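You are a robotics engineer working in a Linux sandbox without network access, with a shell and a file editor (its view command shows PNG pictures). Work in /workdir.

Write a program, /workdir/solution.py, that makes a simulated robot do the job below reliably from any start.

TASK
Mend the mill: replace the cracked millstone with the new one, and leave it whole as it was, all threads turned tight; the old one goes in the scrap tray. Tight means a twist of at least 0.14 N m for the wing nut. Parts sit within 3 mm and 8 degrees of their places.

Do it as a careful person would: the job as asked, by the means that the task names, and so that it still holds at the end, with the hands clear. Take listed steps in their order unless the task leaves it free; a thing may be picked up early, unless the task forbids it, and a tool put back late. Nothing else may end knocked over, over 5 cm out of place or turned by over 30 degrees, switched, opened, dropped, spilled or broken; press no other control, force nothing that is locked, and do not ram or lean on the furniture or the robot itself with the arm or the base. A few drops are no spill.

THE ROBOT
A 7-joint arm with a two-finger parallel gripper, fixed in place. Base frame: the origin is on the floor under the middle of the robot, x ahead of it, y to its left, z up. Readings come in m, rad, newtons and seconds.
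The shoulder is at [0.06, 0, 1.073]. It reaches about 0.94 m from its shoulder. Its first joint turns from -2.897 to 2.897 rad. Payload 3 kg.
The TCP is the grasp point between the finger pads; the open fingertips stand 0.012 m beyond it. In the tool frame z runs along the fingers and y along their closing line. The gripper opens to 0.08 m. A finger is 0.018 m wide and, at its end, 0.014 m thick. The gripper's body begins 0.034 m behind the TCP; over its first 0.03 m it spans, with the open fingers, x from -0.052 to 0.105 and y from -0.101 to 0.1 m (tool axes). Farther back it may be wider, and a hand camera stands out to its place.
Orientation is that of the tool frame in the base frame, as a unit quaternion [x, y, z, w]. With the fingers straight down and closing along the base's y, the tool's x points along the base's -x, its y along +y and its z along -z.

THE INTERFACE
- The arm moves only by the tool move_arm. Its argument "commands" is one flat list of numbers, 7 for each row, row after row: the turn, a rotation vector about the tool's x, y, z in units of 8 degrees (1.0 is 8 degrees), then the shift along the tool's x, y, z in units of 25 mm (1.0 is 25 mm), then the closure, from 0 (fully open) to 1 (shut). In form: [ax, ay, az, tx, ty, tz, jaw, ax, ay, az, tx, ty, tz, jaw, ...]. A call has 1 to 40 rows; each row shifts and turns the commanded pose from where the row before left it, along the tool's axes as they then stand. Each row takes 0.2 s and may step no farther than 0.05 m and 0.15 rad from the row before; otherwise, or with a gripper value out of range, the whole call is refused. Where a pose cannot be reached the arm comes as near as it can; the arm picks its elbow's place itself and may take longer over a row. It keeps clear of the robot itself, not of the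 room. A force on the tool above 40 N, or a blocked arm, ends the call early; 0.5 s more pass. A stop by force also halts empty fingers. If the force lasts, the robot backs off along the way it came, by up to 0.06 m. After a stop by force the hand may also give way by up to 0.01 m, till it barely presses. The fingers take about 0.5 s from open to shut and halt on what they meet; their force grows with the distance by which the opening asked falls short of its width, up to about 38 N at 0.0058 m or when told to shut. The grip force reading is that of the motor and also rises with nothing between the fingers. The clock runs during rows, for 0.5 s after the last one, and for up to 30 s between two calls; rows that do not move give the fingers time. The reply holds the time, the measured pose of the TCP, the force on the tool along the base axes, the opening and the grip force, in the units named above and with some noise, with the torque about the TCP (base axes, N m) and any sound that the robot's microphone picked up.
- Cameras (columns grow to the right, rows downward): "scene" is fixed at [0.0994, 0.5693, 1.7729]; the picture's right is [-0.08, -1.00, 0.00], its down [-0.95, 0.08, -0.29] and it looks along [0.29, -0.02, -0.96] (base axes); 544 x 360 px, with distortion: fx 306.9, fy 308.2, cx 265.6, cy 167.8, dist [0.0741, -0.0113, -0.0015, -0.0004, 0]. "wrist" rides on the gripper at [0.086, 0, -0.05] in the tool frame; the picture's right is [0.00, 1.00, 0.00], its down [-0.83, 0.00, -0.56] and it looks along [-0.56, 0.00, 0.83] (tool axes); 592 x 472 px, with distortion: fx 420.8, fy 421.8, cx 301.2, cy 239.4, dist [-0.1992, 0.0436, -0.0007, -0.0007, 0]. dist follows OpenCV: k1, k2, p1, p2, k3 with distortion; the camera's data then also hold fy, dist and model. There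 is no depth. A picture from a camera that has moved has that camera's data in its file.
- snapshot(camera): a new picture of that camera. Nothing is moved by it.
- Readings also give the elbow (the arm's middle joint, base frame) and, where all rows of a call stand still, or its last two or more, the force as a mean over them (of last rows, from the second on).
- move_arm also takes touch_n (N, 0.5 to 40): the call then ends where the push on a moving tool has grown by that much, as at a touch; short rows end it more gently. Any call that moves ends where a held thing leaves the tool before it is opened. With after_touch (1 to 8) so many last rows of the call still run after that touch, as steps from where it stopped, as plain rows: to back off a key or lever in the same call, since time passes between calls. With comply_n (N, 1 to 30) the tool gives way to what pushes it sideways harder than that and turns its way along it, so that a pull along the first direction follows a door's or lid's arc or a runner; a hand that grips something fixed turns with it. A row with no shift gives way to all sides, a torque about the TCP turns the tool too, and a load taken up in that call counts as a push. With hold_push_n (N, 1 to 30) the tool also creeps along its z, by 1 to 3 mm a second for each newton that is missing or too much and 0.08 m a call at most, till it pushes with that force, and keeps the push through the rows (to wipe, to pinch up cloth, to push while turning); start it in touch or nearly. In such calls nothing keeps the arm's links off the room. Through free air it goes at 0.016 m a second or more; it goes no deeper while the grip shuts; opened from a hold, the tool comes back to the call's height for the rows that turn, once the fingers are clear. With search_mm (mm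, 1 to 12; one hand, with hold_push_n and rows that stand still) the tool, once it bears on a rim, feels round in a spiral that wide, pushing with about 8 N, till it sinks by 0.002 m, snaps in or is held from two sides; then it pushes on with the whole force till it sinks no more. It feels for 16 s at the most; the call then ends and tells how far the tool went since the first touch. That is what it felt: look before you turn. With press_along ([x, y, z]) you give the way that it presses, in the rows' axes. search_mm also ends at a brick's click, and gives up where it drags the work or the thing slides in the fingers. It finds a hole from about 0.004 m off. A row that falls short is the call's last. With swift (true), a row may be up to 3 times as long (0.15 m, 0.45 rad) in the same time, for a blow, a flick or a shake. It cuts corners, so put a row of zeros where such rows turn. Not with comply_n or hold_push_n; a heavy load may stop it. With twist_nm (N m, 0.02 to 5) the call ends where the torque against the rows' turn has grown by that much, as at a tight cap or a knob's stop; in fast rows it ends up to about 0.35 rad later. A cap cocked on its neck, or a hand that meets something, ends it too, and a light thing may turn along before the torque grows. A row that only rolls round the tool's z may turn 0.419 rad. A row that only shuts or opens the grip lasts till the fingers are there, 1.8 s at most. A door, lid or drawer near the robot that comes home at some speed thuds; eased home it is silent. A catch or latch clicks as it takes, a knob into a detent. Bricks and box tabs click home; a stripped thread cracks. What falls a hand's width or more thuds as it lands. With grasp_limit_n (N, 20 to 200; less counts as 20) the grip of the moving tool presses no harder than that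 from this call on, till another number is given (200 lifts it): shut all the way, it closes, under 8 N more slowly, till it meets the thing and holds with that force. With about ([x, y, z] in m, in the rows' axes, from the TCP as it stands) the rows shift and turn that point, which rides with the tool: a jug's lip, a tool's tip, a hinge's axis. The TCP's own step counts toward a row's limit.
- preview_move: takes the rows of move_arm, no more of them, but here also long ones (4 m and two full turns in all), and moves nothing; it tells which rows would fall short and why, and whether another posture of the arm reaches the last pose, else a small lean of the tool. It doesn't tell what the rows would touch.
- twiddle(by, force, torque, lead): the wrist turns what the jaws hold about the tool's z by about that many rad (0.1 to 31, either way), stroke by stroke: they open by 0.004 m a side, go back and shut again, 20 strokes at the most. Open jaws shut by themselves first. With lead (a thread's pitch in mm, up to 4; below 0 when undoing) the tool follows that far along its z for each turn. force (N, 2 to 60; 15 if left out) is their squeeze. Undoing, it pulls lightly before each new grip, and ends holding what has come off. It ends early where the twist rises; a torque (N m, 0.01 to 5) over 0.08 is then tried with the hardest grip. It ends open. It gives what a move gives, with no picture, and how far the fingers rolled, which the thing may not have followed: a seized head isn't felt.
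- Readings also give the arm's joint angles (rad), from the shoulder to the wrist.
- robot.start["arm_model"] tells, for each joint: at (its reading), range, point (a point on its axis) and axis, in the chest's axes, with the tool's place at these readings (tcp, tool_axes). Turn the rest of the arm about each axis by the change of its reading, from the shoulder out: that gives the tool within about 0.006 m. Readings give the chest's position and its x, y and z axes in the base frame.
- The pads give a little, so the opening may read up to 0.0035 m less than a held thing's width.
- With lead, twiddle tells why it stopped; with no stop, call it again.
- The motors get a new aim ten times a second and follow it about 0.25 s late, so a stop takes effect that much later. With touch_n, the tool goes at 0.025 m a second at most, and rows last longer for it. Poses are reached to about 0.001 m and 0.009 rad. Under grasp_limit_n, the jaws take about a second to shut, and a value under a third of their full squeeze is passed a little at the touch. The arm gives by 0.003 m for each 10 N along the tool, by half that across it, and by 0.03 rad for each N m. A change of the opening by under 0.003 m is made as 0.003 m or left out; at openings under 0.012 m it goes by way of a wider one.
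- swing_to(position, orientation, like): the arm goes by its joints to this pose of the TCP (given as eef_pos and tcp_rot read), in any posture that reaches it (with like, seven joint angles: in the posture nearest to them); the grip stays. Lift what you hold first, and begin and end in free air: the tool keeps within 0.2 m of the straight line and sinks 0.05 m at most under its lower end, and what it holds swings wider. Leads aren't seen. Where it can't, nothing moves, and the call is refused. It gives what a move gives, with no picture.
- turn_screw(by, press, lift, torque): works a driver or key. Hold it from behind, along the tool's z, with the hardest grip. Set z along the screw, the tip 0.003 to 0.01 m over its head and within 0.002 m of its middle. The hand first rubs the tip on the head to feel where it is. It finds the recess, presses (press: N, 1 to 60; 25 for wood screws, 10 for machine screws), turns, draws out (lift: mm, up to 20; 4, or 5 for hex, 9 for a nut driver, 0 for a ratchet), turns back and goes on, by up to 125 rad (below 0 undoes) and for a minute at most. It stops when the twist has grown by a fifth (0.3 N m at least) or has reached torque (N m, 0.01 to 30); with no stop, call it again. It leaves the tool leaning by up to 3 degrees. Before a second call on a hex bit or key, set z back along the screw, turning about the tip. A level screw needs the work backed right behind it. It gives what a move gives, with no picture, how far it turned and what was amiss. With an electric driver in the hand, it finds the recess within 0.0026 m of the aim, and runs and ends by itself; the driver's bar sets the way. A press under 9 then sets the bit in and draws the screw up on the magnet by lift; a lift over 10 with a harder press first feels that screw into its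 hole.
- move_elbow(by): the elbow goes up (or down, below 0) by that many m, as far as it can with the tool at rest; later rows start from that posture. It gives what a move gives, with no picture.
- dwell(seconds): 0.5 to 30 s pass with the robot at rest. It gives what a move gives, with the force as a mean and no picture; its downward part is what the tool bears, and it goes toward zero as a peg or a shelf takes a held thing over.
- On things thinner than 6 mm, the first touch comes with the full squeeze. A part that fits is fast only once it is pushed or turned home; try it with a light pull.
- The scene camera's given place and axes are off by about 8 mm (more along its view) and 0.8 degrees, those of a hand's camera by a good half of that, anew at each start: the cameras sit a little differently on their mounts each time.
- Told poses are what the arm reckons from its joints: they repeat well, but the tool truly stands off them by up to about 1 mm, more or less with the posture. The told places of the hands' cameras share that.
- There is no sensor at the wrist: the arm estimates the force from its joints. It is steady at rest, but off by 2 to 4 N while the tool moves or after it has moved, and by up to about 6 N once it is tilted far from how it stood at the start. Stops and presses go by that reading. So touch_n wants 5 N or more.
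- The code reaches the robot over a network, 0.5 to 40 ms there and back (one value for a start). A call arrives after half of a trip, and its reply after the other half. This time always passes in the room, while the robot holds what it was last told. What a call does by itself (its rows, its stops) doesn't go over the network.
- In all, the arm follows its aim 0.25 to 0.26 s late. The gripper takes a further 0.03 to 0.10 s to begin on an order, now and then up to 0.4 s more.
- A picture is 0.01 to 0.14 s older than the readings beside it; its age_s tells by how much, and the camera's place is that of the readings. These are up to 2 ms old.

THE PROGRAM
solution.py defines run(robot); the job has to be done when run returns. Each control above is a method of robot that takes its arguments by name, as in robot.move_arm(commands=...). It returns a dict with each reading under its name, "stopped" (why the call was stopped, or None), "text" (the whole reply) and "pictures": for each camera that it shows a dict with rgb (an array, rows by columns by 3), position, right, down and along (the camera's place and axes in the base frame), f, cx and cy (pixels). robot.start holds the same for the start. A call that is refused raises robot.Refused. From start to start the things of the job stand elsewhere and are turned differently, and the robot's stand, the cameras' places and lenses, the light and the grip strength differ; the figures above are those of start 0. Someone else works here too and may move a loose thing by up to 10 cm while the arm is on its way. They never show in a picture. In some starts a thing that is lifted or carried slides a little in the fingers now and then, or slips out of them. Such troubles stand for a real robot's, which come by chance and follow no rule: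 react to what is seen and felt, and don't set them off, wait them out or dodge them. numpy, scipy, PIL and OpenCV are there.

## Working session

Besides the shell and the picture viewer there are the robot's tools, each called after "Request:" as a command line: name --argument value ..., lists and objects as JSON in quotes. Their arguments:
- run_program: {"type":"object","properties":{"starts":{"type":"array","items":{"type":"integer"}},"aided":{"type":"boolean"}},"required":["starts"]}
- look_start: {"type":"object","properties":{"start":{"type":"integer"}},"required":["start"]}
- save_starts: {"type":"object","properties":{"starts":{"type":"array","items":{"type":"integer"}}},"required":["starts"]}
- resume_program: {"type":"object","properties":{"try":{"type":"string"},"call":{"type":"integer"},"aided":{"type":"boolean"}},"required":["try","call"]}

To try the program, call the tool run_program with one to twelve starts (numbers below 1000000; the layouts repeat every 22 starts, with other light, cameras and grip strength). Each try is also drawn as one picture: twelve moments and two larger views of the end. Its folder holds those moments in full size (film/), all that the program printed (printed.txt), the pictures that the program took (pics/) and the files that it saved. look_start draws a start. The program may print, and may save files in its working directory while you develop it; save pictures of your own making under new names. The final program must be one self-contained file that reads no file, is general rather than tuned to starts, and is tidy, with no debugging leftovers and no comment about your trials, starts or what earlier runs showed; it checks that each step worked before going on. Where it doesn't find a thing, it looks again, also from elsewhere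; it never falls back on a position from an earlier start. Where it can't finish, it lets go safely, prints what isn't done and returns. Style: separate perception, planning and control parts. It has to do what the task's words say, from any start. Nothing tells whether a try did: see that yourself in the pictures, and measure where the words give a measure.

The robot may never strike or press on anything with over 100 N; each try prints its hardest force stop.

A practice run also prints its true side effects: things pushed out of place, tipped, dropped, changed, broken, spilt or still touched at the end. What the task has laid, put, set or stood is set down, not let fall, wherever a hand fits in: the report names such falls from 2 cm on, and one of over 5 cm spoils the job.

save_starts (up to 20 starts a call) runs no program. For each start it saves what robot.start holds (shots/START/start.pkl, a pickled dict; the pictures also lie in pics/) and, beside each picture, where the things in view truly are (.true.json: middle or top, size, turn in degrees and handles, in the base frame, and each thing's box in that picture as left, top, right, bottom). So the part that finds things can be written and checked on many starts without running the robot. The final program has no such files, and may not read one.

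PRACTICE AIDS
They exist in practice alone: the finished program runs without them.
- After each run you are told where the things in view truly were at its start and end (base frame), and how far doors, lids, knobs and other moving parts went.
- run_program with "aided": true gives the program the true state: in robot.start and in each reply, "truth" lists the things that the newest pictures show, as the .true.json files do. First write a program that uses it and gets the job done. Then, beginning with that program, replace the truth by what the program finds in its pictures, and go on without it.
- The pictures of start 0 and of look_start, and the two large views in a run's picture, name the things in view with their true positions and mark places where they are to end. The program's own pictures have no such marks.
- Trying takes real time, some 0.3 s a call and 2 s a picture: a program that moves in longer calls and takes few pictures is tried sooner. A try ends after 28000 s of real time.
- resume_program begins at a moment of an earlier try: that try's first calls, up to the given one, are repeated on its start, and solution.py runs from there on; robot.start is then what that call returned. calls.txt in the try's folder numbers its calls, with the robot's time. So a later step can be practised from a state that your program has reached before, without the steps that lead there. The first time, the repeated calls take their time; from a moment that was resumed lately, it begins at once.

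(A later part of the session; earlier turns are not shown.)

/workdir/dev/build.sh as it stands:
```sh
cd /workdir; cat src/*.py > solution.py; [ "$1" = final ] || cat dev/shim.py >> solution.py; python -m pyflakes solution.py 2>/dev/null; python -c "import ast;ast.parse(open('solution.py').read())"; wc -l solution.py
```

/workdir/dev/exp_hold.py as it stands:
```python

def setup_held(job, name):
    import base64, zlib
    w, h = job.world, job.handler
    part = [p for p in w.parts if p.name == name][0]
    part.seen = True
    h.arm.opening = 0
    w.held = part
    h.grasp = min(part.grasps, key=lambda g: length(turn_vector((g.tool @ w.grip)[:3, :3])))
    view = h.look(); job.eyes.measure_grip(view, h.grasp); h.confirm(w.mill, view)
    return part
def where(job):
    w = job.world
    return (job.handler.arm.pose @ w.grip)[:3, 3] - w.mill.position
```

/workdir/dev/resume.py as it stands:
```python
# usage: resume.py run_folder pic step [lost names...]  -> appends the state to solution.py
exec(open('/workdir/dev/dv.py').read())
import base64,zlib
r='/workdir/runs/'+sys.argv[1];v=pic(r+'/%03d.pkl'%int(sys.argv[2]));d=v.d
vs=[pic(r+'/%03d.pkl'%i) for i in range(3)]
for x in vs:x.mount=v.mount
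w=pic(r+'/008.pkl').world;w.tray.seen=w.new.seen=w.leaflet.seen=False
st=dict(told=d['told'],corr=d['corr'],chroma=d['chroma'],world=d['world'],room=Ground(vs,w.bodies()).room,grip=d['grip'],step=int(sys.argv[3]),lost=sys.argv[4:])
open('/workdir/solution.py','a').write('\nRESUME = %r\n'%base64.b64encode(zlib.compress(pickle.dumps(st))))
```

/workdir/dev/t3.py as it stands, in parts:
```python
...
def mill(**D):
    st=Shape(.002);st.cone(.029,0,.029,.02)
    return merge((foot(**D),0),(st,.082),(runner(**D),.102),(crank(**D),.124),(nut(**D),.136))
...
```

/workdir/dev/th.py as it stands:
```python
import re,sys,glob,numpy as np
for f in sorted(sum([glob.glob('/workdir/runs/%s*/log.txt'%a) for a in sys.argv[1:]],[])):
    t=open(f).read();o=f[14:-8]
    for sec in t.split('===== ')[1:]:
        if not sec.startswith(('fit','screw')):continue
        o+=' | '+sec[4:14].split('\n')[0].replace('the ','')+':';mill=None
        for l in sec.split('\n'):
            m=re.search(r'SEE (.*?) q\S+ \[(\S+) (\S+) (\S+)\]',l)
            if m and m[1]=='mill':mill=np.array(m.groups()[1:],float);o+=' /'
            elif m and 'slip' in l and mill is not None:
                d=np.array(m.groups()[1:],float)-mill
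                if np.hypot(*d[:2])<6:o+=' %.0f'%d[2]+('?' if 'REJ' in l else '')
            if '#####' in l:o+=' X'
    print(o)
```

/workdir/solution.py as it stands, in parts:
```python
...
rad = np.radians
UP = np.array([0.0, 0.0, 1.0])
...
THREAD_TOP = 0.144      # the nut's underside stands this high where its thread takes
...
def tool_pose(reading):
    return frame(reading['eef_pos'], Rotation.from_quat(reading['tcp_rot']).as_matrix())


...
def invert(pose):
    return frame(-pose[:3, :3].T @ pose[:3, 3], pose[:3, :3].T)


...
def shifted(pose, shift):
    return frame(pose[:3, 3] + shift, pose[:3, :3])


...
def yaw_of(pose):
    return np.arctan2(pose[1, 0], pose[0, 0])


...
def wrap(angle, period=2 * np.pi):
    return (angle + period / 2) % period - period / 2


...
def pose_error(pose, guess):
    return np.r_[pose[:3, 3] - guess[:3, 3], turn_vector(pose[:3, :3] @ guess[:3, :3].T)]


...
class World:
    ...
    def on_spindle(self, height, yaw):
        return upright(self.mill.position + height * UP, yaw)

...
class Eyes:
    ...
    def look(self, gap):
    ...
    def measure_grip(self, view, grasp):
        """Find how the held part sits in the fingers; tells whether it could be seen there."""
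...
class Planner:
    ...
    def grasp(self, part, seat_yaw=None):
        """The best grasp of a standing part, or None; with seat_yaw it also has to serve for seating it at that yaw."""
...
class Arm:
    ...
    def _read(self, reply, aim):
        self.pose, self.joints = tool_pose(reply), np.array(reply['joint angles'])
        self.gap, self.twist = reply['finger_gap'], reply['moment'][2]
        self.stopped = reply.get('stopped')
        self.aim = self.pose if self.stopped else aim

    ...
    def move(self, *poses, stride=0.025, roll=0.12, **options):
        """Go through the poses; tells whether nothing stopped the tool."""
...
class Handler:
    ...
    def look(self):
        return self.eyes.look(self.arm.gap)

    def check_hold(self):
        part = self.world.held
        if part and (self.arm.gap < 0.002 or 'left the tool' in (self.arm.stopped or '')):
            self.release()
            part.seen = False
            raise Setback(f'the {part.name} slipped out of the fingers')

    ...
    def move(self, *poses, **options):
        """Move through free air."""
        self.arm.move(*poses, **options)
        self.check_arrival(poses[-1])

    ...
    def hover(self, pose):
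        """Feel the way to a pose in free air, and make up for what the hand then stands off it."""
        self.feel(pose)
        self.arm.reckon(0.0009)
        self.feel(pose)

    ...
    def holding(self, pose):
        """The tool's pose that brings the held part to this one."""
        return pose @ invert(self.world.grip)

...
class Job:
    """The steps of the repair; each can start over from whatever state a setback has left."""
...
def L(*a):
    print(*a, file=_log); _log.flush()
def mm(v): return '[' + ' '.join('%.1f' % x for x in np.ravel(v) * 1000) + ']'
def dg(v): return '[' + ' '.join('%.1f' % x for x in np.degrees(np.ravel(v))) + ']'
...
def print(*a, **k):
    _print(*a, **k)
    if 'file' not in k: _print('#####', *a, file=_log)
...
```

Request:
run_program --starts '[50,51,59,52,53,54]' --aided true

```text
start 50: the program ran to its end; ended at 900 s after 709 calls; force stops 0; side effects: none; picture: runs/044_start50/film.png
truly, at the start (base frame, m): seed mill foot middle [0.765, 0.05, 0.815], turned -89.0 degrees; new millstone middle [0.564, 0.172, 0.75], turned -165.0 degrees; runner stone middle [0.765, 0.05, 0.856], turned -89.0 degrees; mill crank middle [0.766, 0.008, 0.887], turned -89.0 degrees; wing nut middle [0.765, 0.05, 0.888], turned -89.0 degrees; cracked millstone middle [0.765, 0.05, 0.832], turned -89.0 degrees; scrap tray top [0.67, -0.19, 0.744], turned -90.0 degrees
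truly, at the end (base frame, m): seed mill foot middle [0.764, 0.05, 0.815], turned -89.0 degrees; new millstone middle [0.764, 0.05, 0.832], turned 150.0 degrees; runner stone middle [0.764, 0.05, 0.856], turned -29.0 degrees; mill crank middle [0.763, 0.008, 0.887], turned -92.0 degrees; wing nut middle [0.764, 0.05, 0.888], turned -38.0 degrees; cracked millstone middle [0.668, -0.188, 0.754], turned 145.0 degrees; scrap tray top [0.67, -0.19, 0.744], turned -90.0 degrees
take off the crank: the crank slipped out of the fingers
fit the runner: the runner slipped out of the fingers
screw on the wing nut: the wing nut slipped out of the fingers
screw on the wing nut: the wing nut slipped out of the fingers
The mill is mended.

start 51: the program ran to its end; ended at 967 s after 772 calls; force stops 0; side effects: none; picture: runs/044_start51/film.png
truly, at the start (base frame, m): seed mill foot middle [0.659, -0.001, 0.815], turned -128.0 degrees; new millstone middle [0.853, 0.245, 0.75], turned 55.0 degrees; runner stone middle [0.659, -0.001, 0.856], turned -128.0 degrees; mill crank middle [0.634, -0.034, 0.887], turned -128.0 degrees; wing nut middle [0.659, -0.001, 0.888], turned -128.0 degrees; cracked millstone middle [0.659, -0.001, 0.832], turned -128.0 degrees; scrap tray top [0.77, -0.24, 0.744], turned -90.0 degrees
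truly, at the end (base frame, m): seed mill foot middle [0.66, 0.0, 0.815], turned -128.0 degrees; new millstone middle [0.66, 0.0, 0.832], turned -68.0 degrees; runner stone middle [0.66, 0.0, 0.856], turned -127.0 degrees; mill crank middle [0.634, -0.033, 0.887], turned -130.0 degrees; wing nut middle [0.66, 0.0, 0.888], turned 137.0 degrees; cracked millstone middle [0.771, -0.241, 0.754], turned 42.0 degrees; scrap tray top [0.77, -0.24, 0.744], turned -90.0 degrees
fit the new stone: the new stone is not where it was
fit the crank: the crank did not go down the spindle
fit the crank: the crank did not go down the spindle
The mill is mended.

start 59: the program ran to its end; ended at 796 s after 658 calls; force stops 0; side effects: none; picture: runs/044_start59/film.png
truly, at the start (base frame, m): seed mill foot middle [0.614, 0.547, 0.815], turned -31.0 degrees; new millstone middle [0.415, 0.669, 0.75], turned -178.0 degrees; runner stone middle [0.614, 0.547, 0.856], turned -31.0 degrees; mill crank middle [0.65, 0.526, 0.887], turned -31.0 degrees; wing nut middle [0.614, 0.547, 0.888], turned -31.0 degrees; cracked millstone middle [0.614, 0.547, 0.832], turned -31.0 degrees; scrap tray top [0.785, 0.375, 0.744], turned -45.0 degrees
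truly, at the end (base frame, m): seed mill foot middle [0.614, 0.548, 0.815], turned -31.0 degrees; new millstone middle [0.614, 0.549, 0.832], turned -91.0 degrees; runner stone middle [0.613, 0.548, 0.856], turned -30.0 degrees; mill crank middle [0.649, 0.526, 0.887], turned -33.0 degrees; wing nut middle [0.614, 0.548, 0.888], turned 1.0 degrees; cracked millstone middle [0.786, 0.377, 0.754], turned 87.0 degrees; scrap tray top [0.785, 0.375, 0.744], turned -45.0 degrees
The mill is mended.

start 52: the program ran to its end; ended at 788 s after 647 calls; force stops 0; side effects: none; picture: runs/044_start52/film.png
truly, at the start (base frame, m): seed mill foot middle [0.765, -0.109, 0.815], turned -87.0 degrees; new millstone middle [0.481, 0.23, 0.75], turned -72.0 degrees; runner stone middle [0.765, -0.109, 0.856], turned -87.0 degrees; mill crank middle [0.768, -0.151, 0.887], turned -87.0 degrees; wing nut middle [0.765, -0.109, 0.888], turned -87.0 degrees; cracked millstone middle [0.765, -0.109, 0.832], turned -87.0 degrees; scrap tray top [0.586, 0.024, 0.744], turned 95.0 degrees; scrap tray middle [0.586, 0.024, 0.752], turned 95.0 degrees
truly, at the end (base frame, m): seed mill foot middle [0.764, -0.108, 0.815], turned -87.0 degrees; new millstone middle [0.764, -0.108, 0.832], turned 33.0 degrees; runner stone middle [0.765, -0.108, 0.856], turned -86.0 degrees; mill crank middle [0.767, -0.15, 0.887], turned -87.0 degrees; wing nut middle [0.764, -0.108, 0.888], turned 126.0 degrees; cracked millstone middle [0.582, 0.021, 0.754], turned -133.0 degrees; scrap tray top [0.586, 0.024, 0.744], turned 95.0 degrees
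The mill is mended.

start 53: the program ran to its end; ended at 1016 s after 838 calls; force stops 0; side effects: none; picture: runs/044_start53/film.png
truly, at the start (base frame, m): seed mill foot middle [0.577, -0.018, 0.815], turned -51.0 degrees; new millstone middle [0.742, 0.202, 0.75], turned 59.0 degrees; runner stone middle [0.577, -0.018, 0.856], turned -51.0 degrees; mill crank middle [0.604, -0.051, 0.887], turned -51.0 degrees; wing nut middle [0.577, -0.018, 0.888], turned -51.0 degrees; cracked millstone middle [0.577, -0.018, 0.832], turned -51.0 degrees; scrap tray top [0.77, -0.24, 0.744], turned -90.0 degrees
truly, at the end (base frame, m): seed mill foot middle [0.578, -0.018, 0.815], turned -51.0 degrees; new millstone middle [0.579, -0.018, 0.832], turned 9.0 degrees; runner stone middle [0.578, -0.017, 0.856], turned -50.0 degrees; mill crank middle [0.604, -0.05, 0.887], turned -52.0 degrees; wing nut middle [0.578, -0.018, 0.888], turned 135.0 degrees; cracked millstone middle [0.772, -0.239, 0.754], turned -78.0 degrees; scrap tray top [0.77, -0.24, 0.744], turned -90.0 degrees
screw on the wing nut: the wing nut did not go down the spindle
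screw on the wing nut: the wing nut did not go down the spindle
The mill is mended.

start 54: the program ran to its end; ended at 899 s after 722 calls; force stops 0; side effects: none; picture: runs/044_start54/film.png
truly, at the start (base frame, m): seed mill foot middle [0.497, 0.44, 0.815], turned -54.0 degrees; new millstone middle [0.49, 0.715, 0.75], turned 39.0 degrees; runner stone middle [0.497, 0.44, 0.856], turned -54.0 degrees; mill crank middle [0.521, 0.406, 0.887], turned -54.0 degrees; wing nut middle [0.497, 0.44, 0.888], turned -54.0 degrees; cracked millstone middle [0.497, 0.44, 0.832], turned -54.0 degrees; scrap tray top [0.785, 0.304, 0.744], turned -45.0 degrees
truly, at the end (base frame, m): seed mill foot middle [0.497, 0.44, 0.815], turned -54.0 degrees; new millstone middle [0.496, 0.44, 0.832], turned 5.0 degrees; runner stone middle [0.497, 0.44, 0.856], turned -53.0 degrees; mill crank middle [0.52, 0.406, 0.887], turned -56.0 degrees; wing nut middle [0.497, 0.44, 0.888], turned 2.0 degrees; cracked millstone middle [0.784, 0.306, 0.754], turned 86.0 degrees; scrap tray top [0.785, 0.304, 0.744], turned -45.0 degrees
put the cracked stone in the scrap tray: the cracked stone slipped out of the fingers
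fit the runner: the runner slipped out of the fingers
fit the crank: the crank is not where it was
The mill is mended.
```

```bash
cd /workdir; python dev/th.py 044; cat > dev/sec.sh <<'E'
# usage: sec.sh run "step" nlines [grep]
awk "/===== $2/{p=1} p" runs/$1/log.txt | head -${3:-40} | sed 's/; the commanded pose.*//; s/{.touch_n.: 10}/T/; s/q3 [-0-9.]* q7 [-0-9.]*//; s/stopped in/ST/; s/: the force on the tool ch.*//; s/^ *SEE/  SEE/' | cut -c1-175 | grep -E "${4:-.}"
E
bash dev/sec.sh 044_start51 "fit the crank" 230 "SEE|ST|###" | head -70
```

```text
044_start50 | new st: / 87 82 | runner: X / 102 | crank: / 124 | w on w: X X / 144
044_start51 | new st: X / 82 | runner: / 102 | crank: / 131 130 128 X 174 / 128 129 128 130 X 174 / 124 | w on w: / 148 144
044_start52 | new st: / 87 88 84 | runner: / 102 | crank: / 124 | w on w: / 144
044_start53 | new st: / 87 82 | runner: / 102 | crank: / 124 | w on w: / 148 148 150 149 148 149 149 148 150 148 150 150 149 X 173 / 148 149 149 149 148 150 148 150 149 148 150 X 173 / 148 148 149 149 144
044_start54 | new st: / 88 88 82 | runner: X / 103 | crank: X / 124 | w on w: / 148 149 144
044_start59 | new st: / 87 82 | runner: / 134 135 113 114 103 | crank: / 124 | w on w: / 148 143
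  SEE crank q0.83 [582.7 -195.3 739.9] yaw[-115.2] tilt[0.7] ERR [0.8 1.3 -0.2] yaw [-0.2] truetilt 0  
  SEE crank q0.59 [582.6 -195.6 739.1] yaw[-115.2] tilt[0.5] ERR [0.7 0.9 -0.9] yaw [-0.2] truetilt 0  
  SEE crank q0.82 [660.0 0.8 912.8] yaw[-128.2] tilt[0.3] ERR [-0.6 1.0 -1.3] yaw [-0.2] truetilt 0 slip [0.1 -0.8 1.3] [0.8 0.1 0.4] 
  SEE mill q0.90 [659.7 0.4 739.5] yaw[-127.6] tilt[0.0] ERR [-0.3 1.4 -0.5] yaw [0.4] truetilt 0  
  SEE runner q0.81 [660.3 0.5 841.5] yaw[-127.4] tilt[0.1] ERR [0.3 1.5 -0.5] yaw [0.6] truetilt 0  
  SEE crank q0.79 [660.7 1.7 870.1] yaw[-127.5] tilt[5.3] ERR [0.2 1.2 -0.8] yaw [-0.5] truetilt 5 slip [0.9 -0.6 -3.4] [0.8 5.0 0.3] 
  SEE crank q0.72 [660.3 1.6 869.5] yaw[-127.2] tilt[6.4] ERR [0.1 0.4 -0.9] yaw [-0.2] truetilt 6 slip [0.9 -0.3 -8.3] [-1.3 10.6 -0.2] 
c330 t494.6 move_4T p[632.8 -35.6 880.8] g13.2 F[0, -1, -2] Mz0.00  ST row 4
  SEE crank q0.78 [660.6 1.6 868.0] yaw[-128.1] tilt[2.8] ERR [-0.7 1.0 -1.1] yaw [-1.1] truetilt 3 slip [0.9 -0.5 -10.6] [-1.3 13.0 0.5] 
##### fit the crank: the crank did not go down the spindle
  SEE crank q0.82 [560.5 -199.0 819.9] yaw[153.5] tilt[1.2] ERR [0.6 2.0 -1.1] yaw [-0.5] truetilt 1 slip [0.3 -0.3 -10.2] [-1.1 12.8 0.6] 
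  SEE crank q0.85 [562.4 -199.1 739.6] yaw[154.1] tilt[0.3] ERR [1.0 0.9 -0.5] yaw [0.1] truetilt 0  
  SEE crank q0.86 [562.6 -199.1 739.9] yaw[154.1] tilt[0.4] ERR [1.2 0.9 -0.2] yaw [0.1] truetilt 0  
  SEE crank q0.75 [562.1 -199.1 739.3] yaw[154.0] tilt[0.4] ERR [0.8 1.0 -0.7] yaw [-0.0] truetilt 0  
  SEE crank q0.81 [659.1 0.7 913.7] yaw[-127.3] tilt[0.1] ERR [-0.1 0.7 -1.3] yaw [-0.3] truetilt 0 slip [0.5 -0.5 1.5] [0.2 -0.1 0.2] 
  SEE mill q0.90 [659.9 0.2 739.5] yaw[-127.6] tilt[0.0] ERR [-0.1 1.2 -0.5] yaw [0.4] truetilt 0  
  SEE runner q0.85 [660.4 0.8 841.6] yaw[-127.5] tilt[0.1] ERR [0.4 0.8 -0.4] yaw [0.5] truetilt 0  
  SEE crank q0.81 [660.9 1.5 867.8] yaw[-126.8] tilt[4.4] ERR [-0.1 1.0 -1.5] yaw [0.2] truetilt 4 slip [1.6 -0.3 -2.1] [0.2 4.0 -0.3] 
  SEE crank q0.83 [660.6 1.6 868.2] yaw[-127.4] tilt[3.3] ERR [-0.3 0.6 -1.2] yaw [-0.4] truetilt 3 slip [1.4 -0.6 -5.6] [0.1 7.0 -0.1] 
  SEE crank q0.69 [660.7 1.7 868.0] yaw[-128.0] tilt[4.2] ERR [-0.0 0.8 -1.2] yaw [-1.0] truetilt 4 slip [1.4 -0.4 -8.3] [-0.4 10.6 0.6] 
c381 t567.8 move_2T p[632.8 -36.2 887.9] g13.2 F[-1, -4, -2] Mz-0.28  ST row 2
c383 t569.9 move_3T p[633.0 -35.8 881.7] g13.2 F[-1, -1, -2] Mz-0.07  ST row 3
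  SEE crank q0.69 [660.7 1.5 869.2] yaw[-126.8] tilt[3.0] ERR [0.1 0.3 -1.0] yaw [0.2] truetilt 3 slip [0.9 -0.1 -10.6] [-0.7 12.8 -0.1] 
##### fit the crank: the crank did not go down the spindle
  SEE crank q0.78 [598.4 -197.7 820.1] yaw[156.8] tilt[0.5] ERR [0.3 0.9 -1.0] yaw [-0.2] truetilt 1 slip [0.7 -0.5 -10.2] [-0.5 12.7 0.1] 
  SEE crank q0.86 [600.1 -197.5 739.6] yaw[156.6] tilt[0.3] ERR [1.0 0.9 -0.5] yaw [-0.4] truetilt 0  
  SEE crank q0.85 [600.4 -197.6 739.8] yaw[156.5] tilt[0.4] ERR [1.2 0.8 -0.3] yaw [-0.5] truetilt 0  
  SEE crank q0.68 [600.0 -197.8 739.3] yaw[156.3] tilt[0.3] ERR [0.9 0.8 -0.8] yaw [-0.7] truetilt 0  
  SEE crank q0.80 [659.1 0.7 913.3] yaw[-127.3] tilt[0.4] ERR [-0.0 0.5 -0.9] yaw [-0.3] truetilt 0 slip [-0.2 -0.5 1.4] [0.2 0.1 0.1] 
  SEE mill q0.91 [660.2 0.3 739.4] yaw[-127.6] tilt[0.0] ERR [0.2 1.3 -0.6] yaw [0.4] truetilt 0  
  SEE runner q0.85 [660.5 1.0 841.8] yaw[-126.9] tilt[0.2] ERR [0.5 1.0 -0.2] yaw [0.1] truetilt 0  
  SEE crank q0.84 [660.4 1.0 863.3] yaw[-127.6] tilt[0.4] ERR [-0.1 1.1 -1.0] yaw [-0.6] truetilt 0 slip [-0.1 -0.4 0.4] [0.1 0.3 0.5] 
  SEE crank q0.70 [660.4 1.8 865.8] yaw[-122.7] tilt[12.1] ERR [0.1 1.2 -2.4] yaw [0.3] truetilt 11  
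  SEE wing nut q0.86 [569.2 174.4 739.9] yaw[-45.7] tilt[0.2] ERR [-0.7 1.4 0.1] yaw [0.3] truetilt 0  
  SEE wing nut q0.74 [569.2 174.5 739.4] yaw[-46.1] tilt[0.2] ERR [-0.8 1.5 -0.4] yaw [-0.1] truetilt 0  
  SEE wing nut q0.81 [659.6 2.2 912.9] yaw[138.9] tilt[0.6] ERR [0.6 2.1 -0.9] yaw [-0.1] truetilt 0 slip [-1.3 -0.5 1.2] [-0.0 -0.7 -0.7] 
  SEE mill q0.73 [660.2 0.9 739.4] yaw[-127.8] tilt[0.0] ERR [0.2 1.9 -0.6] yaw [0.2] truetilt 0  
c448 t668.5 move_3T p[661.0 0.1 903.8] g16.9 F[-1, 0, -1] Mz0.05  ST row 3
  SEE wing nut q0.79 [660.8 0.9 887.1] yaw[138.4] tilt[0.3] ERR [0.8 0.8 -0.7] yaw [0.4] truetilt 1 slip [-0.8 -0.5 0.7] [0.1 -0.8 -0.8] 
c453 t673.0 move_3T p[660.2 0.2 899.8] g16.9 F[0, -1, 0] Mz-0.06  ST row 3
  SEE wing nut q0.89 [660.7 0.6 883.2] yaw[137.7] tilt[0.6] ERR [0.6 0.5 -0.6] yaw [0.7] truetilt 0 slip [-0.3 -0.6 0.6] [0.4 -1.3 -0.6] 
```

```bash
cd /workdir; bash dev/sec.sh 044_start53 "screw on" 330 "SEE|###" | head -60
```

```text
  SEE wing nut q0.78 [570.3 -259.1 740.0] yaw[-89.5] tilt[0.1] ERR [0.3 -0.1 0.2] yaw [0.5] truetilt 0  
  SEE wing nut q0.77 [570.5 -258.9 740.0] yaw[-89.8] tilt[0.2] ERR [0.5 0.1 0.2] yaw [0.2] truetilt 0  
  SEE wing nut q0.77 [577.8 -19.1 912.8] yaw[-44.1] tilt[0.4] ERR [-0.1 -0.1 -0.0] yaw [-0.1] truetilt 0 slip [0.3 -0.3 0.9] [-0.3 -0.5 -0.0] 
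  SEE mill q0.85 [577.5 -18.6 740.2] yaw[-50.6] tilt[0.0] ERR [0.5 -0.6 0.2] yaw [0.4] truetilt 0  
  SEE wing nut q0.81 [578.3 -19.2 888.4] yaw[-43.4] tilt[1.4] ERR [0.4 -0.5 -0.4] yaw [0.6] truetilt 1 slip [0.3 -0.4 0.9] [0.1 -1.9 -0.7] 
  SEE wing nut q0.83 [578.1 -18.9 888.4] yaw[-44.4] tilt[0.9] ERR [0.3 -0.0 -0.4] yaw [-0.4] truetilt 0 slip [0.2 -0.3 0.7] [-0.1 -2.8 -0.5] 
  SEE wing nut q0.86 [579.4 -19.6 889.7] yaw[-43.7] tilt[0.4] ERR [0.4 -0.6 -0.1] yaw [0.3] truetilt 0 slip [-0.1 -0.4 0.5] [-0.0 -3.2 -0.6] 
  SEE wing nut q0.87 [578.7 -18.7 888.8] yaw[-43.8] tilt[0.4] ERR [0.7 -0.8 -0.0] yaw [0.2] truetilt 0 slip [0.1 -0.4 0.4] [0.2 -3.6 -1.0] 
  SEE wing nut q0.80 [577.7 -19.3 888.1] yaw[-45.3] tilt[0.4] ERR [-0.2 -0.4 -0.7] yaw [-0.3] truetilt 0 slip [-0.3 -0.2 0.6] [-0.3 -3.9 0.4] 
  SEE wing nut q0.82 [581.4 -20.0 889.6] yaw[-43.0] tilt[0.5] ERR [0.4 -1.1 -0.2] yaw [1.0] truetilt 1 slip [0.1 -0.2 0.4] [0.1 -4.3 -0.8] 
  SEE wing nut q0.79 [579.0 -18.5 888.9] yaw[-44.1] tilt[0.7] ERR [0.2 -0.6 0.1] yaw [-0.1] truetilt 1 slip [-0.3 -0.4 0.0] [-0.1 -4.9 -0.4] 
  SEE wing nut q0.80 [578.0 -19.8 888.5] yaw[-44.0] tilt[1.8] ERR [0.2 -0.1 -0.3] yaw [0.0] truetilt 1 slip [-0.8 -0.1 0.3] [-0.2 -6.7 -0.6] 
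  SEE wing nut q0.79 [580.7 -19.4 889.7] yaw[-44.1] tilt[1.8] ERR [-0.1 -0.7 -0.1] yaw [-0.1] truetilt 1 slip [-1.0 -0.5 0.2] [-0.3 -8.5 -0.5] 
  SEE wing nut q0.81 [578.5 -18.7 888.6] yaw[-43.6] tilt[1.5] ERR [0.7 -0.9 -0.2] yaw [0.4] truetilt 1 slip [-1.1 -0.2 -0.3] [-0.5 -10.2 -1.2] 
  SEE wing nut q0.82 [580.3 -20.4 889.9] yaw[-44.1] tilt[0.9] ERR [0.3 -0.5 0.1] yaw [-0.1] truetilt 1 slip [-1.6 -0.2 -0.1] [-0.3 -11.0 -0.9] 
  SEE wing nut q0.80 [579.8 -18.2 889.9] yaw[-44.0] tilt[0.5] ERR [0.9 -0.3 0.1] yaw [0.0] truetilt 0 slip [-1.2 -0.2 -0.4] [-0.2 -11.5 -1.1] 
  SEE wing nut q0.76 [578.2 -20.0 889.1] yaw[-43.5] tilt[1.0] ERR [0.3 -0.2 0.3] yaw [0.5] truetilt 1 slip [-1.8 -0.2 -0.7] [0.1 -12.7 -1.6] 
##### screw on the wing nut: the wing nut did not go down the spindle
  SEE wing nut q0.60 [606.3 209.4 820.0] yaw[-81.1] tilt[0.8] ERR [0.4 -0.8 0.2] yaw [-0.1] truetilt 0 slip [-1.7 -0.6 -0.5] [-0.0 -13.8 -1.1] 
  SEE wing nut q0.78 [607.2 210.6 740.1] yaw[-81.6] tilt[0.1] ERR [1.2 -0.4 0.3] yaw [-0.6] truetilt 0  
  SEE wing nut q0.82 [606.8 210.2 740.3] yaw[-81.2] tilt[0.1] ERR [0.8 -0.8 0.5] yaw [-0.2] truetilt 0  
  SEE wing nut q0.77 [606.8 210.6 740.1] yaw[-81.2] tilt[0.2] ERR [0.8 -0.4 0.3] yaw [-0.2] truetilt 0  
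  SEE wing nut q0.72 [577.8 -17.7 913.6] yaw[-45.8] tilt[0.9] ERR [-0.2 0.1 -0.2] yaw [-1.8] truetilt 1 slip [-0.5 -0.8 0.5] [0.9 -0.4 1.4] 
  SEE mill q0.88 [577.7 -18.7 740.2] yaw[-50.5] tilt[0.0] ERR [0.7 -0.7 0.2] yaw [0.5] truetilt 0  
  SEE wing nut q0.83 [578.3 -19.3 888.6] yaw[-42.6] tilt[2.2] ERR [-0.3 -0.6 -0.2] yaw [0.4] truetilt 2 slip [-0.9 -0.5 0.2] [0.6 -2.9 -0.3] 
  SEE wing nut q0.85 [578.2 -18.3 889.3] yaw[-42.5] tilt[0.5] ERR [0.3 -0.4 -0.5] yaw [0.5] truetilt 0 slip [-1.3 -0.6 -0.4] [0.6 -3.0 -2.1] 
  SEE wing nut q0.81 [578.5 -19.8 888.8] yaw[-44.4] tilt[1.2] ERR [0.7 0.1 0.0] yaw [-0.4] truetilt 1 slip [-1.4 -0.5 0.1] [0.6 -4.5 -1.8] 
  SEE wing nut q0.72 [579.5 -19.0 889.4] yaw[-43.7] tilt[2.7] ERR [-0.1 -0.4 -0.4] yaw [0.3] truetilt 2 slip [-1.8 -0.5 0.2] [0.1 -7.1 -2.5] 
  SEE wing nut q0.81 [578.4 -19.2 888.6] yaw[-44.4] tilt[1.3] ERR [0.6 -0.4 -0.2] yaw [0.6] truetilt 0 slip [-1.6 -0.7 -0.2] [0.0 -8.3 -2.8] 
  SEE wing nut q0.78 [580.7 -20.2 889.7] yaw[-44.2] tilt[0.6] ERR [-0.3 -0.3 -0.1] yaw [0.8] truetilt 1 slip [-2.1 -0.2 0.1] [0.1 -8.4 -3.1] 
  SEE wing nut q0.76 [578.1 -18.3 888.0] yaw[-43.9] tilt[0.1] ERR [0.1 -0.3 0.2] yaw [0.1] truetilt 1 slip [-1.8 -0.3 -0.1] [0.1 -8.8 -3.2] 
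  SEE wing nut q0.72 [579.7 -20.6 890.0] yaw[-44.4] tilt[0.8] ERR [0.8 -0.7 0.2] yaw [0.6] truetilt 0 slip [-1.6 -0.3 -0.6] [0.1 -9.5 -3.3] 
  SEE wing nut q0.76 [581.0 -19.3 889.5] yaw[-44.0] tilt[1.0] ERR [0.1 -0.4 -0.3] yaw [0.0] truetilt 0 slip [-2.5 -0.4 -0.1] [0.1 -10.8 -3.2] 
  SEE wing nut q0.79 [578.1 -19.6 888.7] yaw[-44.1] tilt[0.4] ERR [0.1 -0.7 -0.1] yaw [-0.1] truetilt 0 slip [-2.2 -0.2 -0.7] [0.3 -11.3 -3.4] 
  SEE wing nut q0.80 [580.2 -21.0 889.7] yaw[-44.1] tilt[1.3] ERR [0.4 -0.2 -0.1] yaw [-0.1] truetilt 2 slip [-2.4 -0.6 -0.5] [-0.1 -12.3 -3.9] 
##### screw on the wing nut: the wing nut did not go down the spindle
  SEE wing nut q0.68 [606.9 210.4 820.4] yaw[-81.0] tilt[1.4] ERR [0.9 -0.9 0.6] yaw [-0.0] truetilt 1 slip [-2.6 -0.7 -1.0] [0.2 -13.9 -3.7] 
  SEE wing nut q0.76 [606.8 209.1 740.0] yaw[-81.2] tilt[0.1] ERR [0.8 -0.9 0.2] yaw [-0.2] truetilt 0  
  SEE wing nut q0.76 [606.9 209.1 740.2] yaw[-80.7] tilt[0.1] ERR [0.9 -0.9 0.4] yaw [0.3] truetilt 0  
  SEE wing nut q0.78 [606.3 208.9 739.8] yaw[-81.3] tilt[0.2] ERR [0.3 -1.1 0.0] yaw [-0.3] truetilt 0  
  SEE wing nut q0.75 [578.0 -18.1 913.5] yaw[-44.0] tilt[0.5] ERR [-0.0 -0.2 -0.3] yaw [0.0] truetilt 1 slip [-0.2 -0.6 0.3] [0.7 -0.4 -0.1] 
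  SEE mill q0.87 [577.8 -18.5 740.2] yaw[-50.6] tilt[0.0] ERR [0.8 -0.5 0.2] yaw [0.4] truetilt 0  
  SEE wing nut q0.81 [578.5 -18.5 888.5] yaw[-43.8] tilt[1.8] ERR [0.8 0.2 -0.4] yaw [0.2] truetilt 1 slip [-0.6 -0.7 0.3] [0.6 -2.3 -0.2] 
  SEE wing nut q0.82 [578.6 -18.6 888.6] yaw[-44.1] tilt[0.7] ERR [0.7 0.3 -0.2] yaw [-0.1] truetilt 0 slip [-0.8 -0.6 0.3] [0.3 -3.2 -0.3] 
  SEE wing nut q0.81 [578.8 -19.3 889.0] yaw[-44.6] tilt[1.3] ERR [0.0 -0.5 0.2] yaw [0.4] truetilt 1 slip [-0.7 -0.5 0.1] [-0.0 -4.4 -0.1] 
  SEE wing nut q0.78 [580.2 -18.3 889.6] yaw[-44.2] tilt[0.8] ERR [0.3 -0.4 -0.2] yaw [-0.2] truetilt 0 slip [-0.8 -0.3 0.0] [-0.3 -5.4 -0.3] 
  SEE wing nut q0.86 [577.8 -19.0 884.0] yaw[-43.6] tilt[0.4] ERR [0.9 -1.0 0.2] yaw [0.4] truetilt 0 slip [-0.5 -0.2 -0.1] [-0.5 -5.6 -0.7] 
```

```bash
cd /workdir; bash dev/sec.sh 044_start53 "screw on" 22 "pic|SEE"; cat > dev/exp2.py <<'E'
def EXPERIMENT(job):
    def go():
        w, h = job.world, job.handler; rng = np.random.default_rng(1); arm = h.arm
        part = setup_held(job, NAME); yaw = yaw_of(part.pose)
        seat = THREAD_TOP if part is w.nut else part.seat
        def trial(e, y, top):
            foot = shifted(h.holding(w.on_spindle(0, y)), np.array([*e, 0]) * 1e-3)
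            h.hover(shifted(foot, top * UP))
            a = where(job)
            r = arm.robot.move_arm(commands=([0.0] * 6 + [1.0]) * ROWS, press_along=(-UP @ arm.pose[:3, :3]).tolist(), **OPT)
            arm._read(r, tool_pose(r)); t = r['time_s']
            job.eyes.measure_grip(h.look(), h.grasp); b = where(job)
            print('aim %4.1f %4.1f start %s end %s t%.0f' % (*e, mm(a[:2]), mm(b), t), 'slip', dg(pose_error(w.grip, invert(h.grasp.tool))[3:]), (r['stopped'] or '')[:150])
            L(r['text'])
            h.arm.move(shifted(arm.aim, (top - b[2]) * UP), stride=0.008); h.check_hold()
        for i in range(COUNT):
            trial(rng.uniform(-SPAN, SPAN, 2), yaw, 0.153)
    return [('exp', go)]
Job.attempt = lambda self, name, step, *a: (step(), True)[1]
E
bash dev/build.sh; python dev/resume.py 039_start49 48 0; cat dev/exp_hold.py dev/exp2.py >> solution.py; echo "NAME, COUNT, SPAN, ROWS, OPT = 'wing nut', 12, 1.6, 10, dict(hold_push_n=6, search_mm=3)" >> solution.py
```

```text
c316 pic 042
  SEE wing nut q0.78 [570.3 -259.1 740.0] yaw[-89.5] tilt[0.1] ERR [0.3 -0.1 0.2] yaw [0.5] truetilt 0  
c319 pic 043
  SEE wing nut q0.77 [570.5 -258.9 740.0] yaw[-89.8] tilt[0.2] ERR [0.5 0.1 0.2] yaw [0.2] truetilt 0  
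c326 pic 044
  SEE wing nut q0.77 [577.8 -19.1 912.8] yaw[-44.1] tilt[0.4] ERR [-0.1 -0.1 -0.0] yaw [-0.1] truetilt 0 slip [0.3 -0.3 0.9] [-0.3 -0.5 -0.0] 
  SEE mill q0.85 [577.5 -18.6 740.2] yaw[-50.6] tilt[0.0] ERR [0.5 -0.6 0.2] yaw [0.4] truetilt 0  
1826 solution.py
```

Request:
resume_program --try "039_start49" --call 368 --aided true

```text
start 49: the program crashed; ended at 648 s after 49 calls; force stops 0; side effects: none; picture: runs/045_start49/film.png
truly, at the start (base frame, m): seed mill foot middle [0.741, 0.37, 0.815], turned -78.0 degrees; new millstone middle [0.555, 0.643, 0.75], turned 118.0 degrees; runner stone middle [0.741, 0.37, 0.856], turned -78.0 degrees; mill crank middle [0.75, 0.329, 0.887], turned -78.0 degrees; wing nut middle [0.741, 0.37, 0.888], turned -78.0 degrees; cracked millstone middle [0.741, 0.37, 0.832], turned -78.0 degrees; scrap tray top [0.67, 0.16, 0.744], turned -90.0 degrees; scrap tray middle [0.67, 0.16, 0.752], turned -90.0 degrees
truly, at the end (base frame, m): seed mill foot middle [0.742, 0.37, 0.815], turned -78.0 degrees; new millstone middle [0.742, 0.37, 0.832], turned 102.0 degrees; runner stone middle [0.741, 0.371, 0.856], turned -136.0 degrees; mill crank middle [0.754, 0.327, 0.883], turned -74.0 degrees; wing nut middle [0.742, 0.37, 0.896], turned -8.0 degrees; cracked millstone middle [0.67, 0.162, 0.754], turned 117.0 degrees; scrap tray top [0.67, 0.16, 0.744], turned -90.0 degrees; seed mill leaflet middle [1.003, 0.379, 0.873], turned -90.0 degrees; scrap tray middle [0.67, 0.16, 0.752], turned -90.0 degrees
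n, or is held from two sides; the commanded pose is now the measured one
aim  1.0 -0.3 start [0.8 -0.4] end [-1.0 0.1 143.7] t602 slip [-0.3 -0.0 7.7] stopped in row 10: it sank and bears again, or is held from two sides; the commanded pose is now the measured one
aim  0.2 -1.5 start [0.3 -1.6] end [-1.3 -0.2 143.5] t609 slip [-0.2 -0.2 9.8] stopped in row 10: it sank and bears again, or is held from two sides; the commanded pose is now the measured one
aim  0.8  0.1 start [-0.6 -0.2] end [-0.8 -0.1 143.9] t620 slip [0.3 -0.5 22.1] stopped in row 10: it sank and bears again, or is held from two sides; the commanded pose is now the measured one
aim -0.5  0.9 start [-0.5 -0.2] end [-1.2 -0.3 143.4] t628 slip [-0.4 -1.2 22.9] stopped in row 10: it sank and bears again, or is held from two sides; the commanded pose is now the measured one
aim -0.6 -0.1 start [-0.1 -0.6] end [-2.6 -0.9 141.6] t636 slip [-1.0 0.8 3.1] stopped in row 10: it sank and bears again, or is held from two sides; the commanded pose is now the measured one
aim -1.2 -0.3 start [-1.5 0.0] end [-2.3 0.3 141.9] t645 slip [-1.5 2.5 5.1] stopped in row 10: it sank and bears again, or is held from two sides; the commanded pose is now the measured one
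Traceback (most recent call last):
  File "solution.py", line 1824, in run
    _run(spy)
    ~~~~^^^^^
  File "solution.py", line 1740, in run
    if not job.attempt(name, step):
           ~~~~~~~~~~~^^^^^^^^^^^^
  File "solution.py", line 1803, in attempt
    L('=====', name); return att(self, name, step, *a)
                             ~~~^^^^^^^^^^^^^^^^^^^^^^
  File "solution.py", line 1861, in <lambda>
    Job.attempt = lambda self, name, step, *a: (step(), True)[1]
                                                ~~~~^^
  File "solution.py", line 1859, in go
    trial(rng.uniform(-SPAN, SPAN, 2), yaw, 0.153)
    ~~~~~^^^^^^^^^^^^^^^^^^^^^^^^^^^^^^^^^^^^^^^^^
  File "solution.py", line 1857, in trial
    h.arm.move(shifted(arm.aim, (top - b[2]) * UP), stride=0.008); h.check_hold()
                                                                   ~~~~~~~~~~~~^^
  File "solution.py", line 1267, in check_hold
    raise Setback(f'the {part.name} slipped out of the fingers')
<run_path>.Setback: the wing nut slipped out of the fingers
```

```bash
cd /workdir; cut -c1-130 runs/045_start49/printed.txt | head -10; grep -v "^c[0-9]* pic" runs/045_start49/log.txt | sed -n 1,40p | cut -c1-330
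```

```text
aim  0.0  1.4 start [0.6 2.0] end [-0.9 0.2 143.7] t580 slip [-0.1 -0.0 -0.5] stopped in row 10: it sank and bears again, or is he
aim -1.1  1.4 start [-1.5 1.5] end [-0.9 0.2 143.9] t588 slip [-0.2 -0.1 1.0] stopped in row 10: it sank and bears again, or is he
aim -0.6 -0.2 start [-0.9 0.1] end [-1.2 0.2 143.7] t596 slip [-0.1 -0.2 1.4] stopped in row 10: it sank and bears again, or is he
aim  1.0 -0.3 start [0.8 -0.4] end [-1.0 0.1 143.7] t602 slip [-0.3 -0.0 7.7] stopped in row 10: it sank and bears again, or is he
aim  0.2 -1.5 start [0.3 -1.6] end [-1.3 -0.2 143.5] t609 slip [-0.2 -0.2 9.8] stopped in row 10: it sank and bears again, or is h
aim  0.8  0.1 start [-0.6 -0.2] end [-0.8 -0.1 143.9] t620 slip [0.3 -0.5 22.1] stopped in row 10: it sank and bears again, or is 
aim -0.5  0.9 start [-0.5 -0.2] end [-1.2 -0.3 143.4] t628 slip [-0.4 -1.2 22.9] stopped in row 10: it sank and bears again, or is
aim -0.6 -0.1 start [-0.1 -0.6] end [-2.6 -0.9 141.6] t636 slip [-1.0 0.8 3.1] stopped in row 10: it sank and bears again, or is h
aim -1.2 -0.3 start [-1.5 0.0] end [-2.3 0.3 141.9] t645 slip [-1.5 2.5 5.1] stopped in row 10: it sank and bears again, or is hel
Traceback (most recent call last):
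===== exp
      SEE wing nut q0.72 [742.4 369.5 913.9] yaw[-13.3] tilt[0.2] ERR [0.4 -0.5 -1.9] yaw [-0.3] truetilt 1 slip [-0.1 0.0 0.1] [-0.1 -0.0 -0.1] 
      SEE mill q0.68 [742.6 369.3 739.1] yaw[-78.2] tilt[0.0] ERR [0.6 -0.7 -0.9] yaw [-0.2] truetilt 0  
c2 t572.9 move_6{'touch_n': 10} p[743.7 371.7 907.8] g17.2 F[-1, -1, 1] Mz0.08 q3 0.02 q7 -2.40  
c3 t573.6 move_1{'touch_n': 10} p[743.7 371.6 907.9] g17.2 F[-1, -1, 1] Mz0.09 q3 0.02 q7 -2.40  
c4 t579.9 move_10{'press_along': [-0.0035048902421214983, 0.004441128046523817, 0.9999839959349676], 'hold_push_n': 6, 'search_mm': 3} p[742.2 369.8 898.5] g17.2 F[-1, -1, 0] Mz0.14 q3 0.02 q7 -2.40 stopped in row 10: it sank and bears again, or is held from two sides; the commanded pose is now the measured one 
      SEE wing nut q0.79 [741.7 370.1 882.1] yaw[-13.3] tilt[0.1] ERR [-0.3 0.1 -1.7] yaw [-0.3] truetilt 0 slip [-0.6 -0.2 0.4] [-0.2 0.1 -0.5] 
##### aim  0.0  1.4 start [0.6 2.0] end [-0.9 0.2 143.7] t580 slip [-0.1 -0.0 -0.5] stopped in row 10: it sank and bears again, or is held from two sides; the commanded pose is now the measured one
time_s: 579.9
eef_pos: [0.7422, 0.3698, 0.8985]
tcp_rot: [0.993, -0.12, 0.0, -0.001]
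wrist_force: [-0.7, -0.9, 0.4]
mean force: [-0.71, -0.64, 5.92]
moment: [0.29, -0.09, 0.14]
finger_gap: 0.0172
finger_force: 29.6
joint angles: [0.483, 0.944, 0.023, 1.061, -0.019, 1.136, -2.396]
elbow: [0.3289, 0.1431, 1.1921]
joints allow a turn about the tool's z of: [4.712, -1.396]
the tool went since the first touch: [-0.0009, -0.0008, -0.005]
chest position: [0.0001, 0.0001, 1.0731]
chest axes: [[1.0, 0.0, 0.0], [0.0, 1.0, 0.0], [0.0, 0.0, 1.0]]
stops so far: 1, the hardest at 40 N
stopped in row 10: it sank and bears again, or is held from two sides; the commanded pose is now the measured one
c6 t581.5 move_2 p[741.9 369.7 907.4] g17.2 F[0, -1, 0] Mz0.10 q3 0.02 q7 -2.40  
c7 t582.2 move_1{'touch_n': 10} p[741.6 371.1 907.3] g17.2 F[-1, 0, 0] Mz0.31 q3 0.02 q7 -2.39  
c8 t583.0 move_1{'touch_n': 10} p[741.6 371.1 907.4] g17.2 F[-1, 0, 0] Mz0.31 q3 0.02 q7 -2.40  
c9 t587.9 move_10{'press_along': [0.00023989204857813984, 0.0019851067019841075, 0.9999980008995952], 'hold_push_n': 6, 'search_mm': 3} p[741.6 369.9 898.6] g17.2 F[-1, -2, 1] Mz0.20 q3 0.03 q7 -2.40 stopped in row 10: it sank and bears again, or is held from two sides; the commanded pose is now the measured one 
      SEE wing nut q0.88 [742.0 370.0 882.4] yaw[-14.7] tilt[0.4] ERR [-0.1 0.0 -1.4] yaw [0.3] truetilt 0 slip [0.3 -0.1 0.2] [-0.2 0.0 1.1] 
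##### aim -1.1  1.4 start [-1.5 1.5] end [-0.9 0.2 143.9] t588 slip [-0.2 -0.1 1.0] stopped in row 10: it sank and bears again, or is held from two sides; the commanded pose is now the measured one
time_s: 587.9
eef_pos: [0.7416, 0.3699, 0.8986]
tcp_rot: [0.993, -0.119, 0.003, -0.002]
wrist_force: [-1.1, -1.8, 1.4]
mean force: [-1.13, -0.88, 4.44]
moment: [0.43, 0.04, 0.2]
finger_gap: 0.0172
finger_force: 29.8
joint angles: [0.48, 0.935, 0.03, 1.075, -0.026, 1.122, -2.395]
elbow: [0.3278, 0.1421, 1.194]
```

```bash
cd /workdir; cat > dev/exp2.py <<'E'
def EXPERIMENT(job):
    def go():
        w, h = job.world, job.handler; rng = np.random.default_rng(1); arm = h.arm
        part = setup_held(job, NAME); yaw = yaw_of(part.pose)
        if part is w.new: yaw += wrap(yaw_of(w.mill.pose) - yaw, rad(20)) + rad(DY)
        seat = THREAD_TOP if part is w.nut else part.seat
        def trial(e, y, top):
            foot = shifted(h.holding(w.on_spindle(0, y)), np.array([*e, 0]) * 1e-3)
            h.hover(shifted(foot, top * UP))
            o = 'aim %4.1f %4.1f start %s' % (*e, mm(where(job)[:2])); t0 = arm.robot.t
            for k in range(4):
                r = arm.robot.move_arm(commands=([0.0] * 6 + [1.0]) * ROWS, press_along=(-UP @ arm.pose[:3, :3]).tolist(), **OPT)
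                arm._read(r, tool_pose(r)); t = r['time_s']
                job.eyes.measure_grip(h.look(), h.grasp); b = where(job)
                o += ' > %s t%.0f p%.1f %s' % (mm(b), t - t0, np.degrees(pose_error(w.grip, invert(h.grasp.tool))[4]), (r['stopped'] or '')[18:30])
                if b[2] < seat + 0.002: break
            print(o)
            h.arm.move(shifted(arm.aim, (top - b[2]) * UP), stride=0.008); h.check_hold()
            job.eyes.measure_grip(h.look(), h.grasp)
        for i in range(COUNT):
            trial(rng.uniform(-SPAN, SPAN, 2), yaw, 0.153)
    return [('exp', go)]
Job.attempt = lambda self, name, step, *a: (step(), True)[1]
E
bash dev/build.sh; python dev/resume.py 039_start51 67 0; cat dev/exp_hold.py dev/exp2.py >> solution.py; echo "NAME, COUNT, SPAN, ROWS, OPT = 'crank', 12, 1.6, 15, dict(hold_push_n=5, search_mm=2)" >> solution.py
```

```text
1826 solution.py
```

Request:
resume_program --try "039_start51" --call 441 --aided true

```text
start 51: the program ran to its end; ended at 848 s after 77 calls; force stops 0; side effects: quern crank is still touched; picture: runs/046_start51/film.png
truly, at the start (base frame, m): seed mill foot middle [0.659, -0.001, 0.815], turned -128.0 degrees; new millstone middle [0.853, 0.245, 0.75], turned 55.0 degrees; runner stone middle [0.659, -0.001, 0.856], turned -128.0 degrees; mill crank middle [0.634, -0.034, 0.887], turned -128.0 degrees; wing nut middle [0.659, -0.001, 0.888], turned -128.0 degrees; cracked millstone middle [0.659, -0.001, 0.832], turned -128.0 degrees; scrap tray top [0.77, -0.24, 0.744], turned -90.0 degrees
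truly, at the end (base frame, m): seed mill foot middle [0.66, 0.0, 0.815], turned -128.0 degrees; new millstone middle [0.661, 0.0, 0.832], turned -67.0 degrees; runner stone middle [0.66, 0.0, 0.856], turned -129.0 degrees; mill crank middle [0.634, -0.032, 0.917], turned -129.0 degrees; cracked millstone middle [0.773, -0.238, 0.754], turned 41.0 degrees; scrap tray top [0.77, -0.24, 0.744], turned -90.0 degrees; scrap tray middle [0.77, -0.24, 0.752], turned -90.0 degrees; seed mill leaflet middle [1.041, 0.13, 0.873], turned -83.0 degrees
aim  0.0  1.4 start [-0.5 2.2] > [-0.3 0.6 125.0] t9 p4.2  it sank and
aim -1.1  1.4 start [-0.7 1.0] > [0.8 -0.4 124.1] t10 p4.3  it sank and
aim -0.6 -0.2 start [-0.7 -0.6] > [0.4 -0.9 124.2] t20 p4.4 
aim  1.0 -0.3 start [0.1 -0.3] > [-0.9 -0.2 124.3] t20 p4.2 
aim  0.2 -1.5 start [-0.1 -0.9] > [-0.4 0.4 124.0] t6 p4.4  it sank and
aim  0.8  0.1 start [1.5 -0.1] > [0.2 0.2 129.4] t5 p4.8  it sank and > [-0.0 0.7 124.7] t15 p4.6  it sank and
aim -0.5  0.9 start [-0.3 0.8] > [-0.9 -0.3 124.0] t20 p4.4 
aim -0.6 -0.1 start [-1.1 -0.2] > [0.1 -1.1 124.0] t6 p4.0  it sank and
aim -1.2 -0.3 start [-1.2 -0.4] > [-1.0 -0.3 124.4] t6 p4.0  it sank and
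aim -0.9 -0.8 start [-0.5 -0.4] > [0.2 -0.6 124.2] t20 p4.2 
aim  0.8 -0.7 start [0.9 -0.3] > [0.1 0.3 124.1] t9 p4.4  it sank and
aim -0.0  1.5 start [-0.5 1.4] > [-0.3 0.2 124.1] t7 p4.4  it sank and
The mill is mended.
```

```bash
cd /workdir; cat runs/046*/printed.txt | head -14; bash dev/build.sh; python dev/resume.py 039_start51 28 0; cat dev/exp_hold.py dev/exp2.py >> solution.py; echo "DY, NAME, COUNT, SPAN, ROWS, OPT = 0, 'new stone', 12, 2, 30, dict(hold_push_n=6, search_mm=2)" >> solution.py
```

```text
aim  0.0  1.4 start [-0.5 2.2] > [-0.3 0.6 125.0] t9 p4.2  it sank and
aim -1.1  1.4 start [-0.7 1.0] > [0.8 -0.4 124.1] t10 p4.3  it sank and
aim -0.6 -0.2 start [-0.7 -0.6] > [0.4 -0.9 124.2] t20 p4.4 
aim  1.0 -0.3 start [0.1 -0.3] > [-0.9 -0.2 124.3] t20 p4.2 
aim  0.2 -1.5 start [-0.1 -0.9] > [-0.4 0.4 124.0] t6 p4.4  it sank and
aim  0.8  0.1 start [1.5 -0.1] > [0.2 0.2 129.4] t5 p4.8  it sank and > [-0.0 0.7 124.7] t15 p4.6  it sank and
aim -0.5  0.9 start [-0.3 0.8] > [-0.9 -0.3 124.0] t20 p4.4 
aim -0.6 -0.1 start [-1.1 -0.2] > [0.1 -1.1 124.0] t6 p4.0  it sank and
aim -1.2 -0.3 start [-1.2 -0.4] > [-1.0 -0.3 124.4] t6 p4.0  it sank and
aim -0.9 -0.8 start [-0.5 -0.4] > [0.2 -0.6 124.2] t20 p4.2 
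aim  0.8 -0.7 start [0.9 -0.3] > [0.1 0.3 124.1] t9 p4.4  it sank and
aim -0.0  1.5 start [-0.5 1.4] > [-0.3 0.2 124.1] t7 p4.4  it sank and
The mill is mended.
1826 solution.py
```

Request:
resume_program --try "039_start51" --call 251 --aided true

```text
start 51: the program ran to its end; ended at 604 s after 75 calls; force stops 0; side effects: quern bed is still touched; picture: runs/047_start51/film.png
truly, at the start (base frame, m): seed mill foot middle [0.659, -0.001, 0.815], turned -128.0 degrees; new millstone middle [0.853, 0.245, 0.75], turned 55.0 degrees; runner stone middle [0.659, -0.001, 0.856], turned -128.0 degrees; mill crank middle [0.634, -0.034, 0.887], turned -128.0 degrees; wing nut middle [0.659, -0.001, 0.888], turned -128.0 degrees; cracked millstone middle [0.659, -0.001, 0.832], turned -128.0 degrees; scrap tray top [0.77, -0.24, 0.744], turned -90.0 degrees
truly, at the end (base frame, m): seed mill foot middle [0.659, 0.0, 0.815], turned -128.0 degrees; new millstone middle [0.658, 0.0, 0.904], turned -68.0 degrees; runner stone middle [0.679, 0.281, 0.754], turned -73.0 degrees; mill crank middle [0.564, -0.233, 0.764], turned -115.0 degrees; wing nut middle [0.57, 0.173, 0.752], turned -45.0 degrees; cracked millstone middle [0.773, -0.238, 0.754], turned 41.0 degrees; scrap tray top [0.77, -0.24, 0.744], turned -90.0 degrees; scrap tray middle [0.77, -0.24, 0.752], turned -90.0 degrees; seed mill leaflet middle [1.041, 0.13, 0.873], turned -83.0 degrees
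aim  0.0  1.8 start [0.3 1.5] > [-1.2 -0.4 82.0] t9 p0.8  it sank and
aim -1.4  1.8 start [-1.8 1.9] > [-0.9 0.1 82.2] t10 p0.9  it sank and
aim -0.8 -0.3 start [-0.8 -0.1] > [-1.8 -0.9 81.9] t11 p1.1  it sank and
aim  1.3 -0.4 start [1.2 -0.1] > [-0.3 -0.4 82.1] t8 p1.1  it sank and
aim  0.2 -1.9 start [0.7 -2.0] > [-1.0 -1.1 82.0] t9 p1.1  it sank and
aim  1.0  0.2 start [1.1 -0.3] > [-0.4 -0.6 82.1] t9 p1.0  it sank and
aim -0.7  1.2 start [-1.1 0.8] > [-1.6 -0.7 82.0] t25 p1.0 
aim -0.8 -0.2 start [-1.8 -0.7] > [-1.1 -1.5 82.0] t10 p1.2  it sank and
aim -1.5 -0.4 start [-1.7 -0.2] > [-1.6 -0.9 82.1] t23 p1.2 
aim -1.2 -1.0 start [-0.9 -1.6] > [-2.1 -0.1 82.1] t23 p9.9  it sank and
aim  1.0 -0.9 start [0.4 -0.4] > [-1.6 -0.6 82.0] t8 p9.8  it sank and
aim -0.1  1.9 start [-0.4 2.1] > [-1.5 0.2 81.8] t9 p9.7  it sank and
The mill is mended.
```

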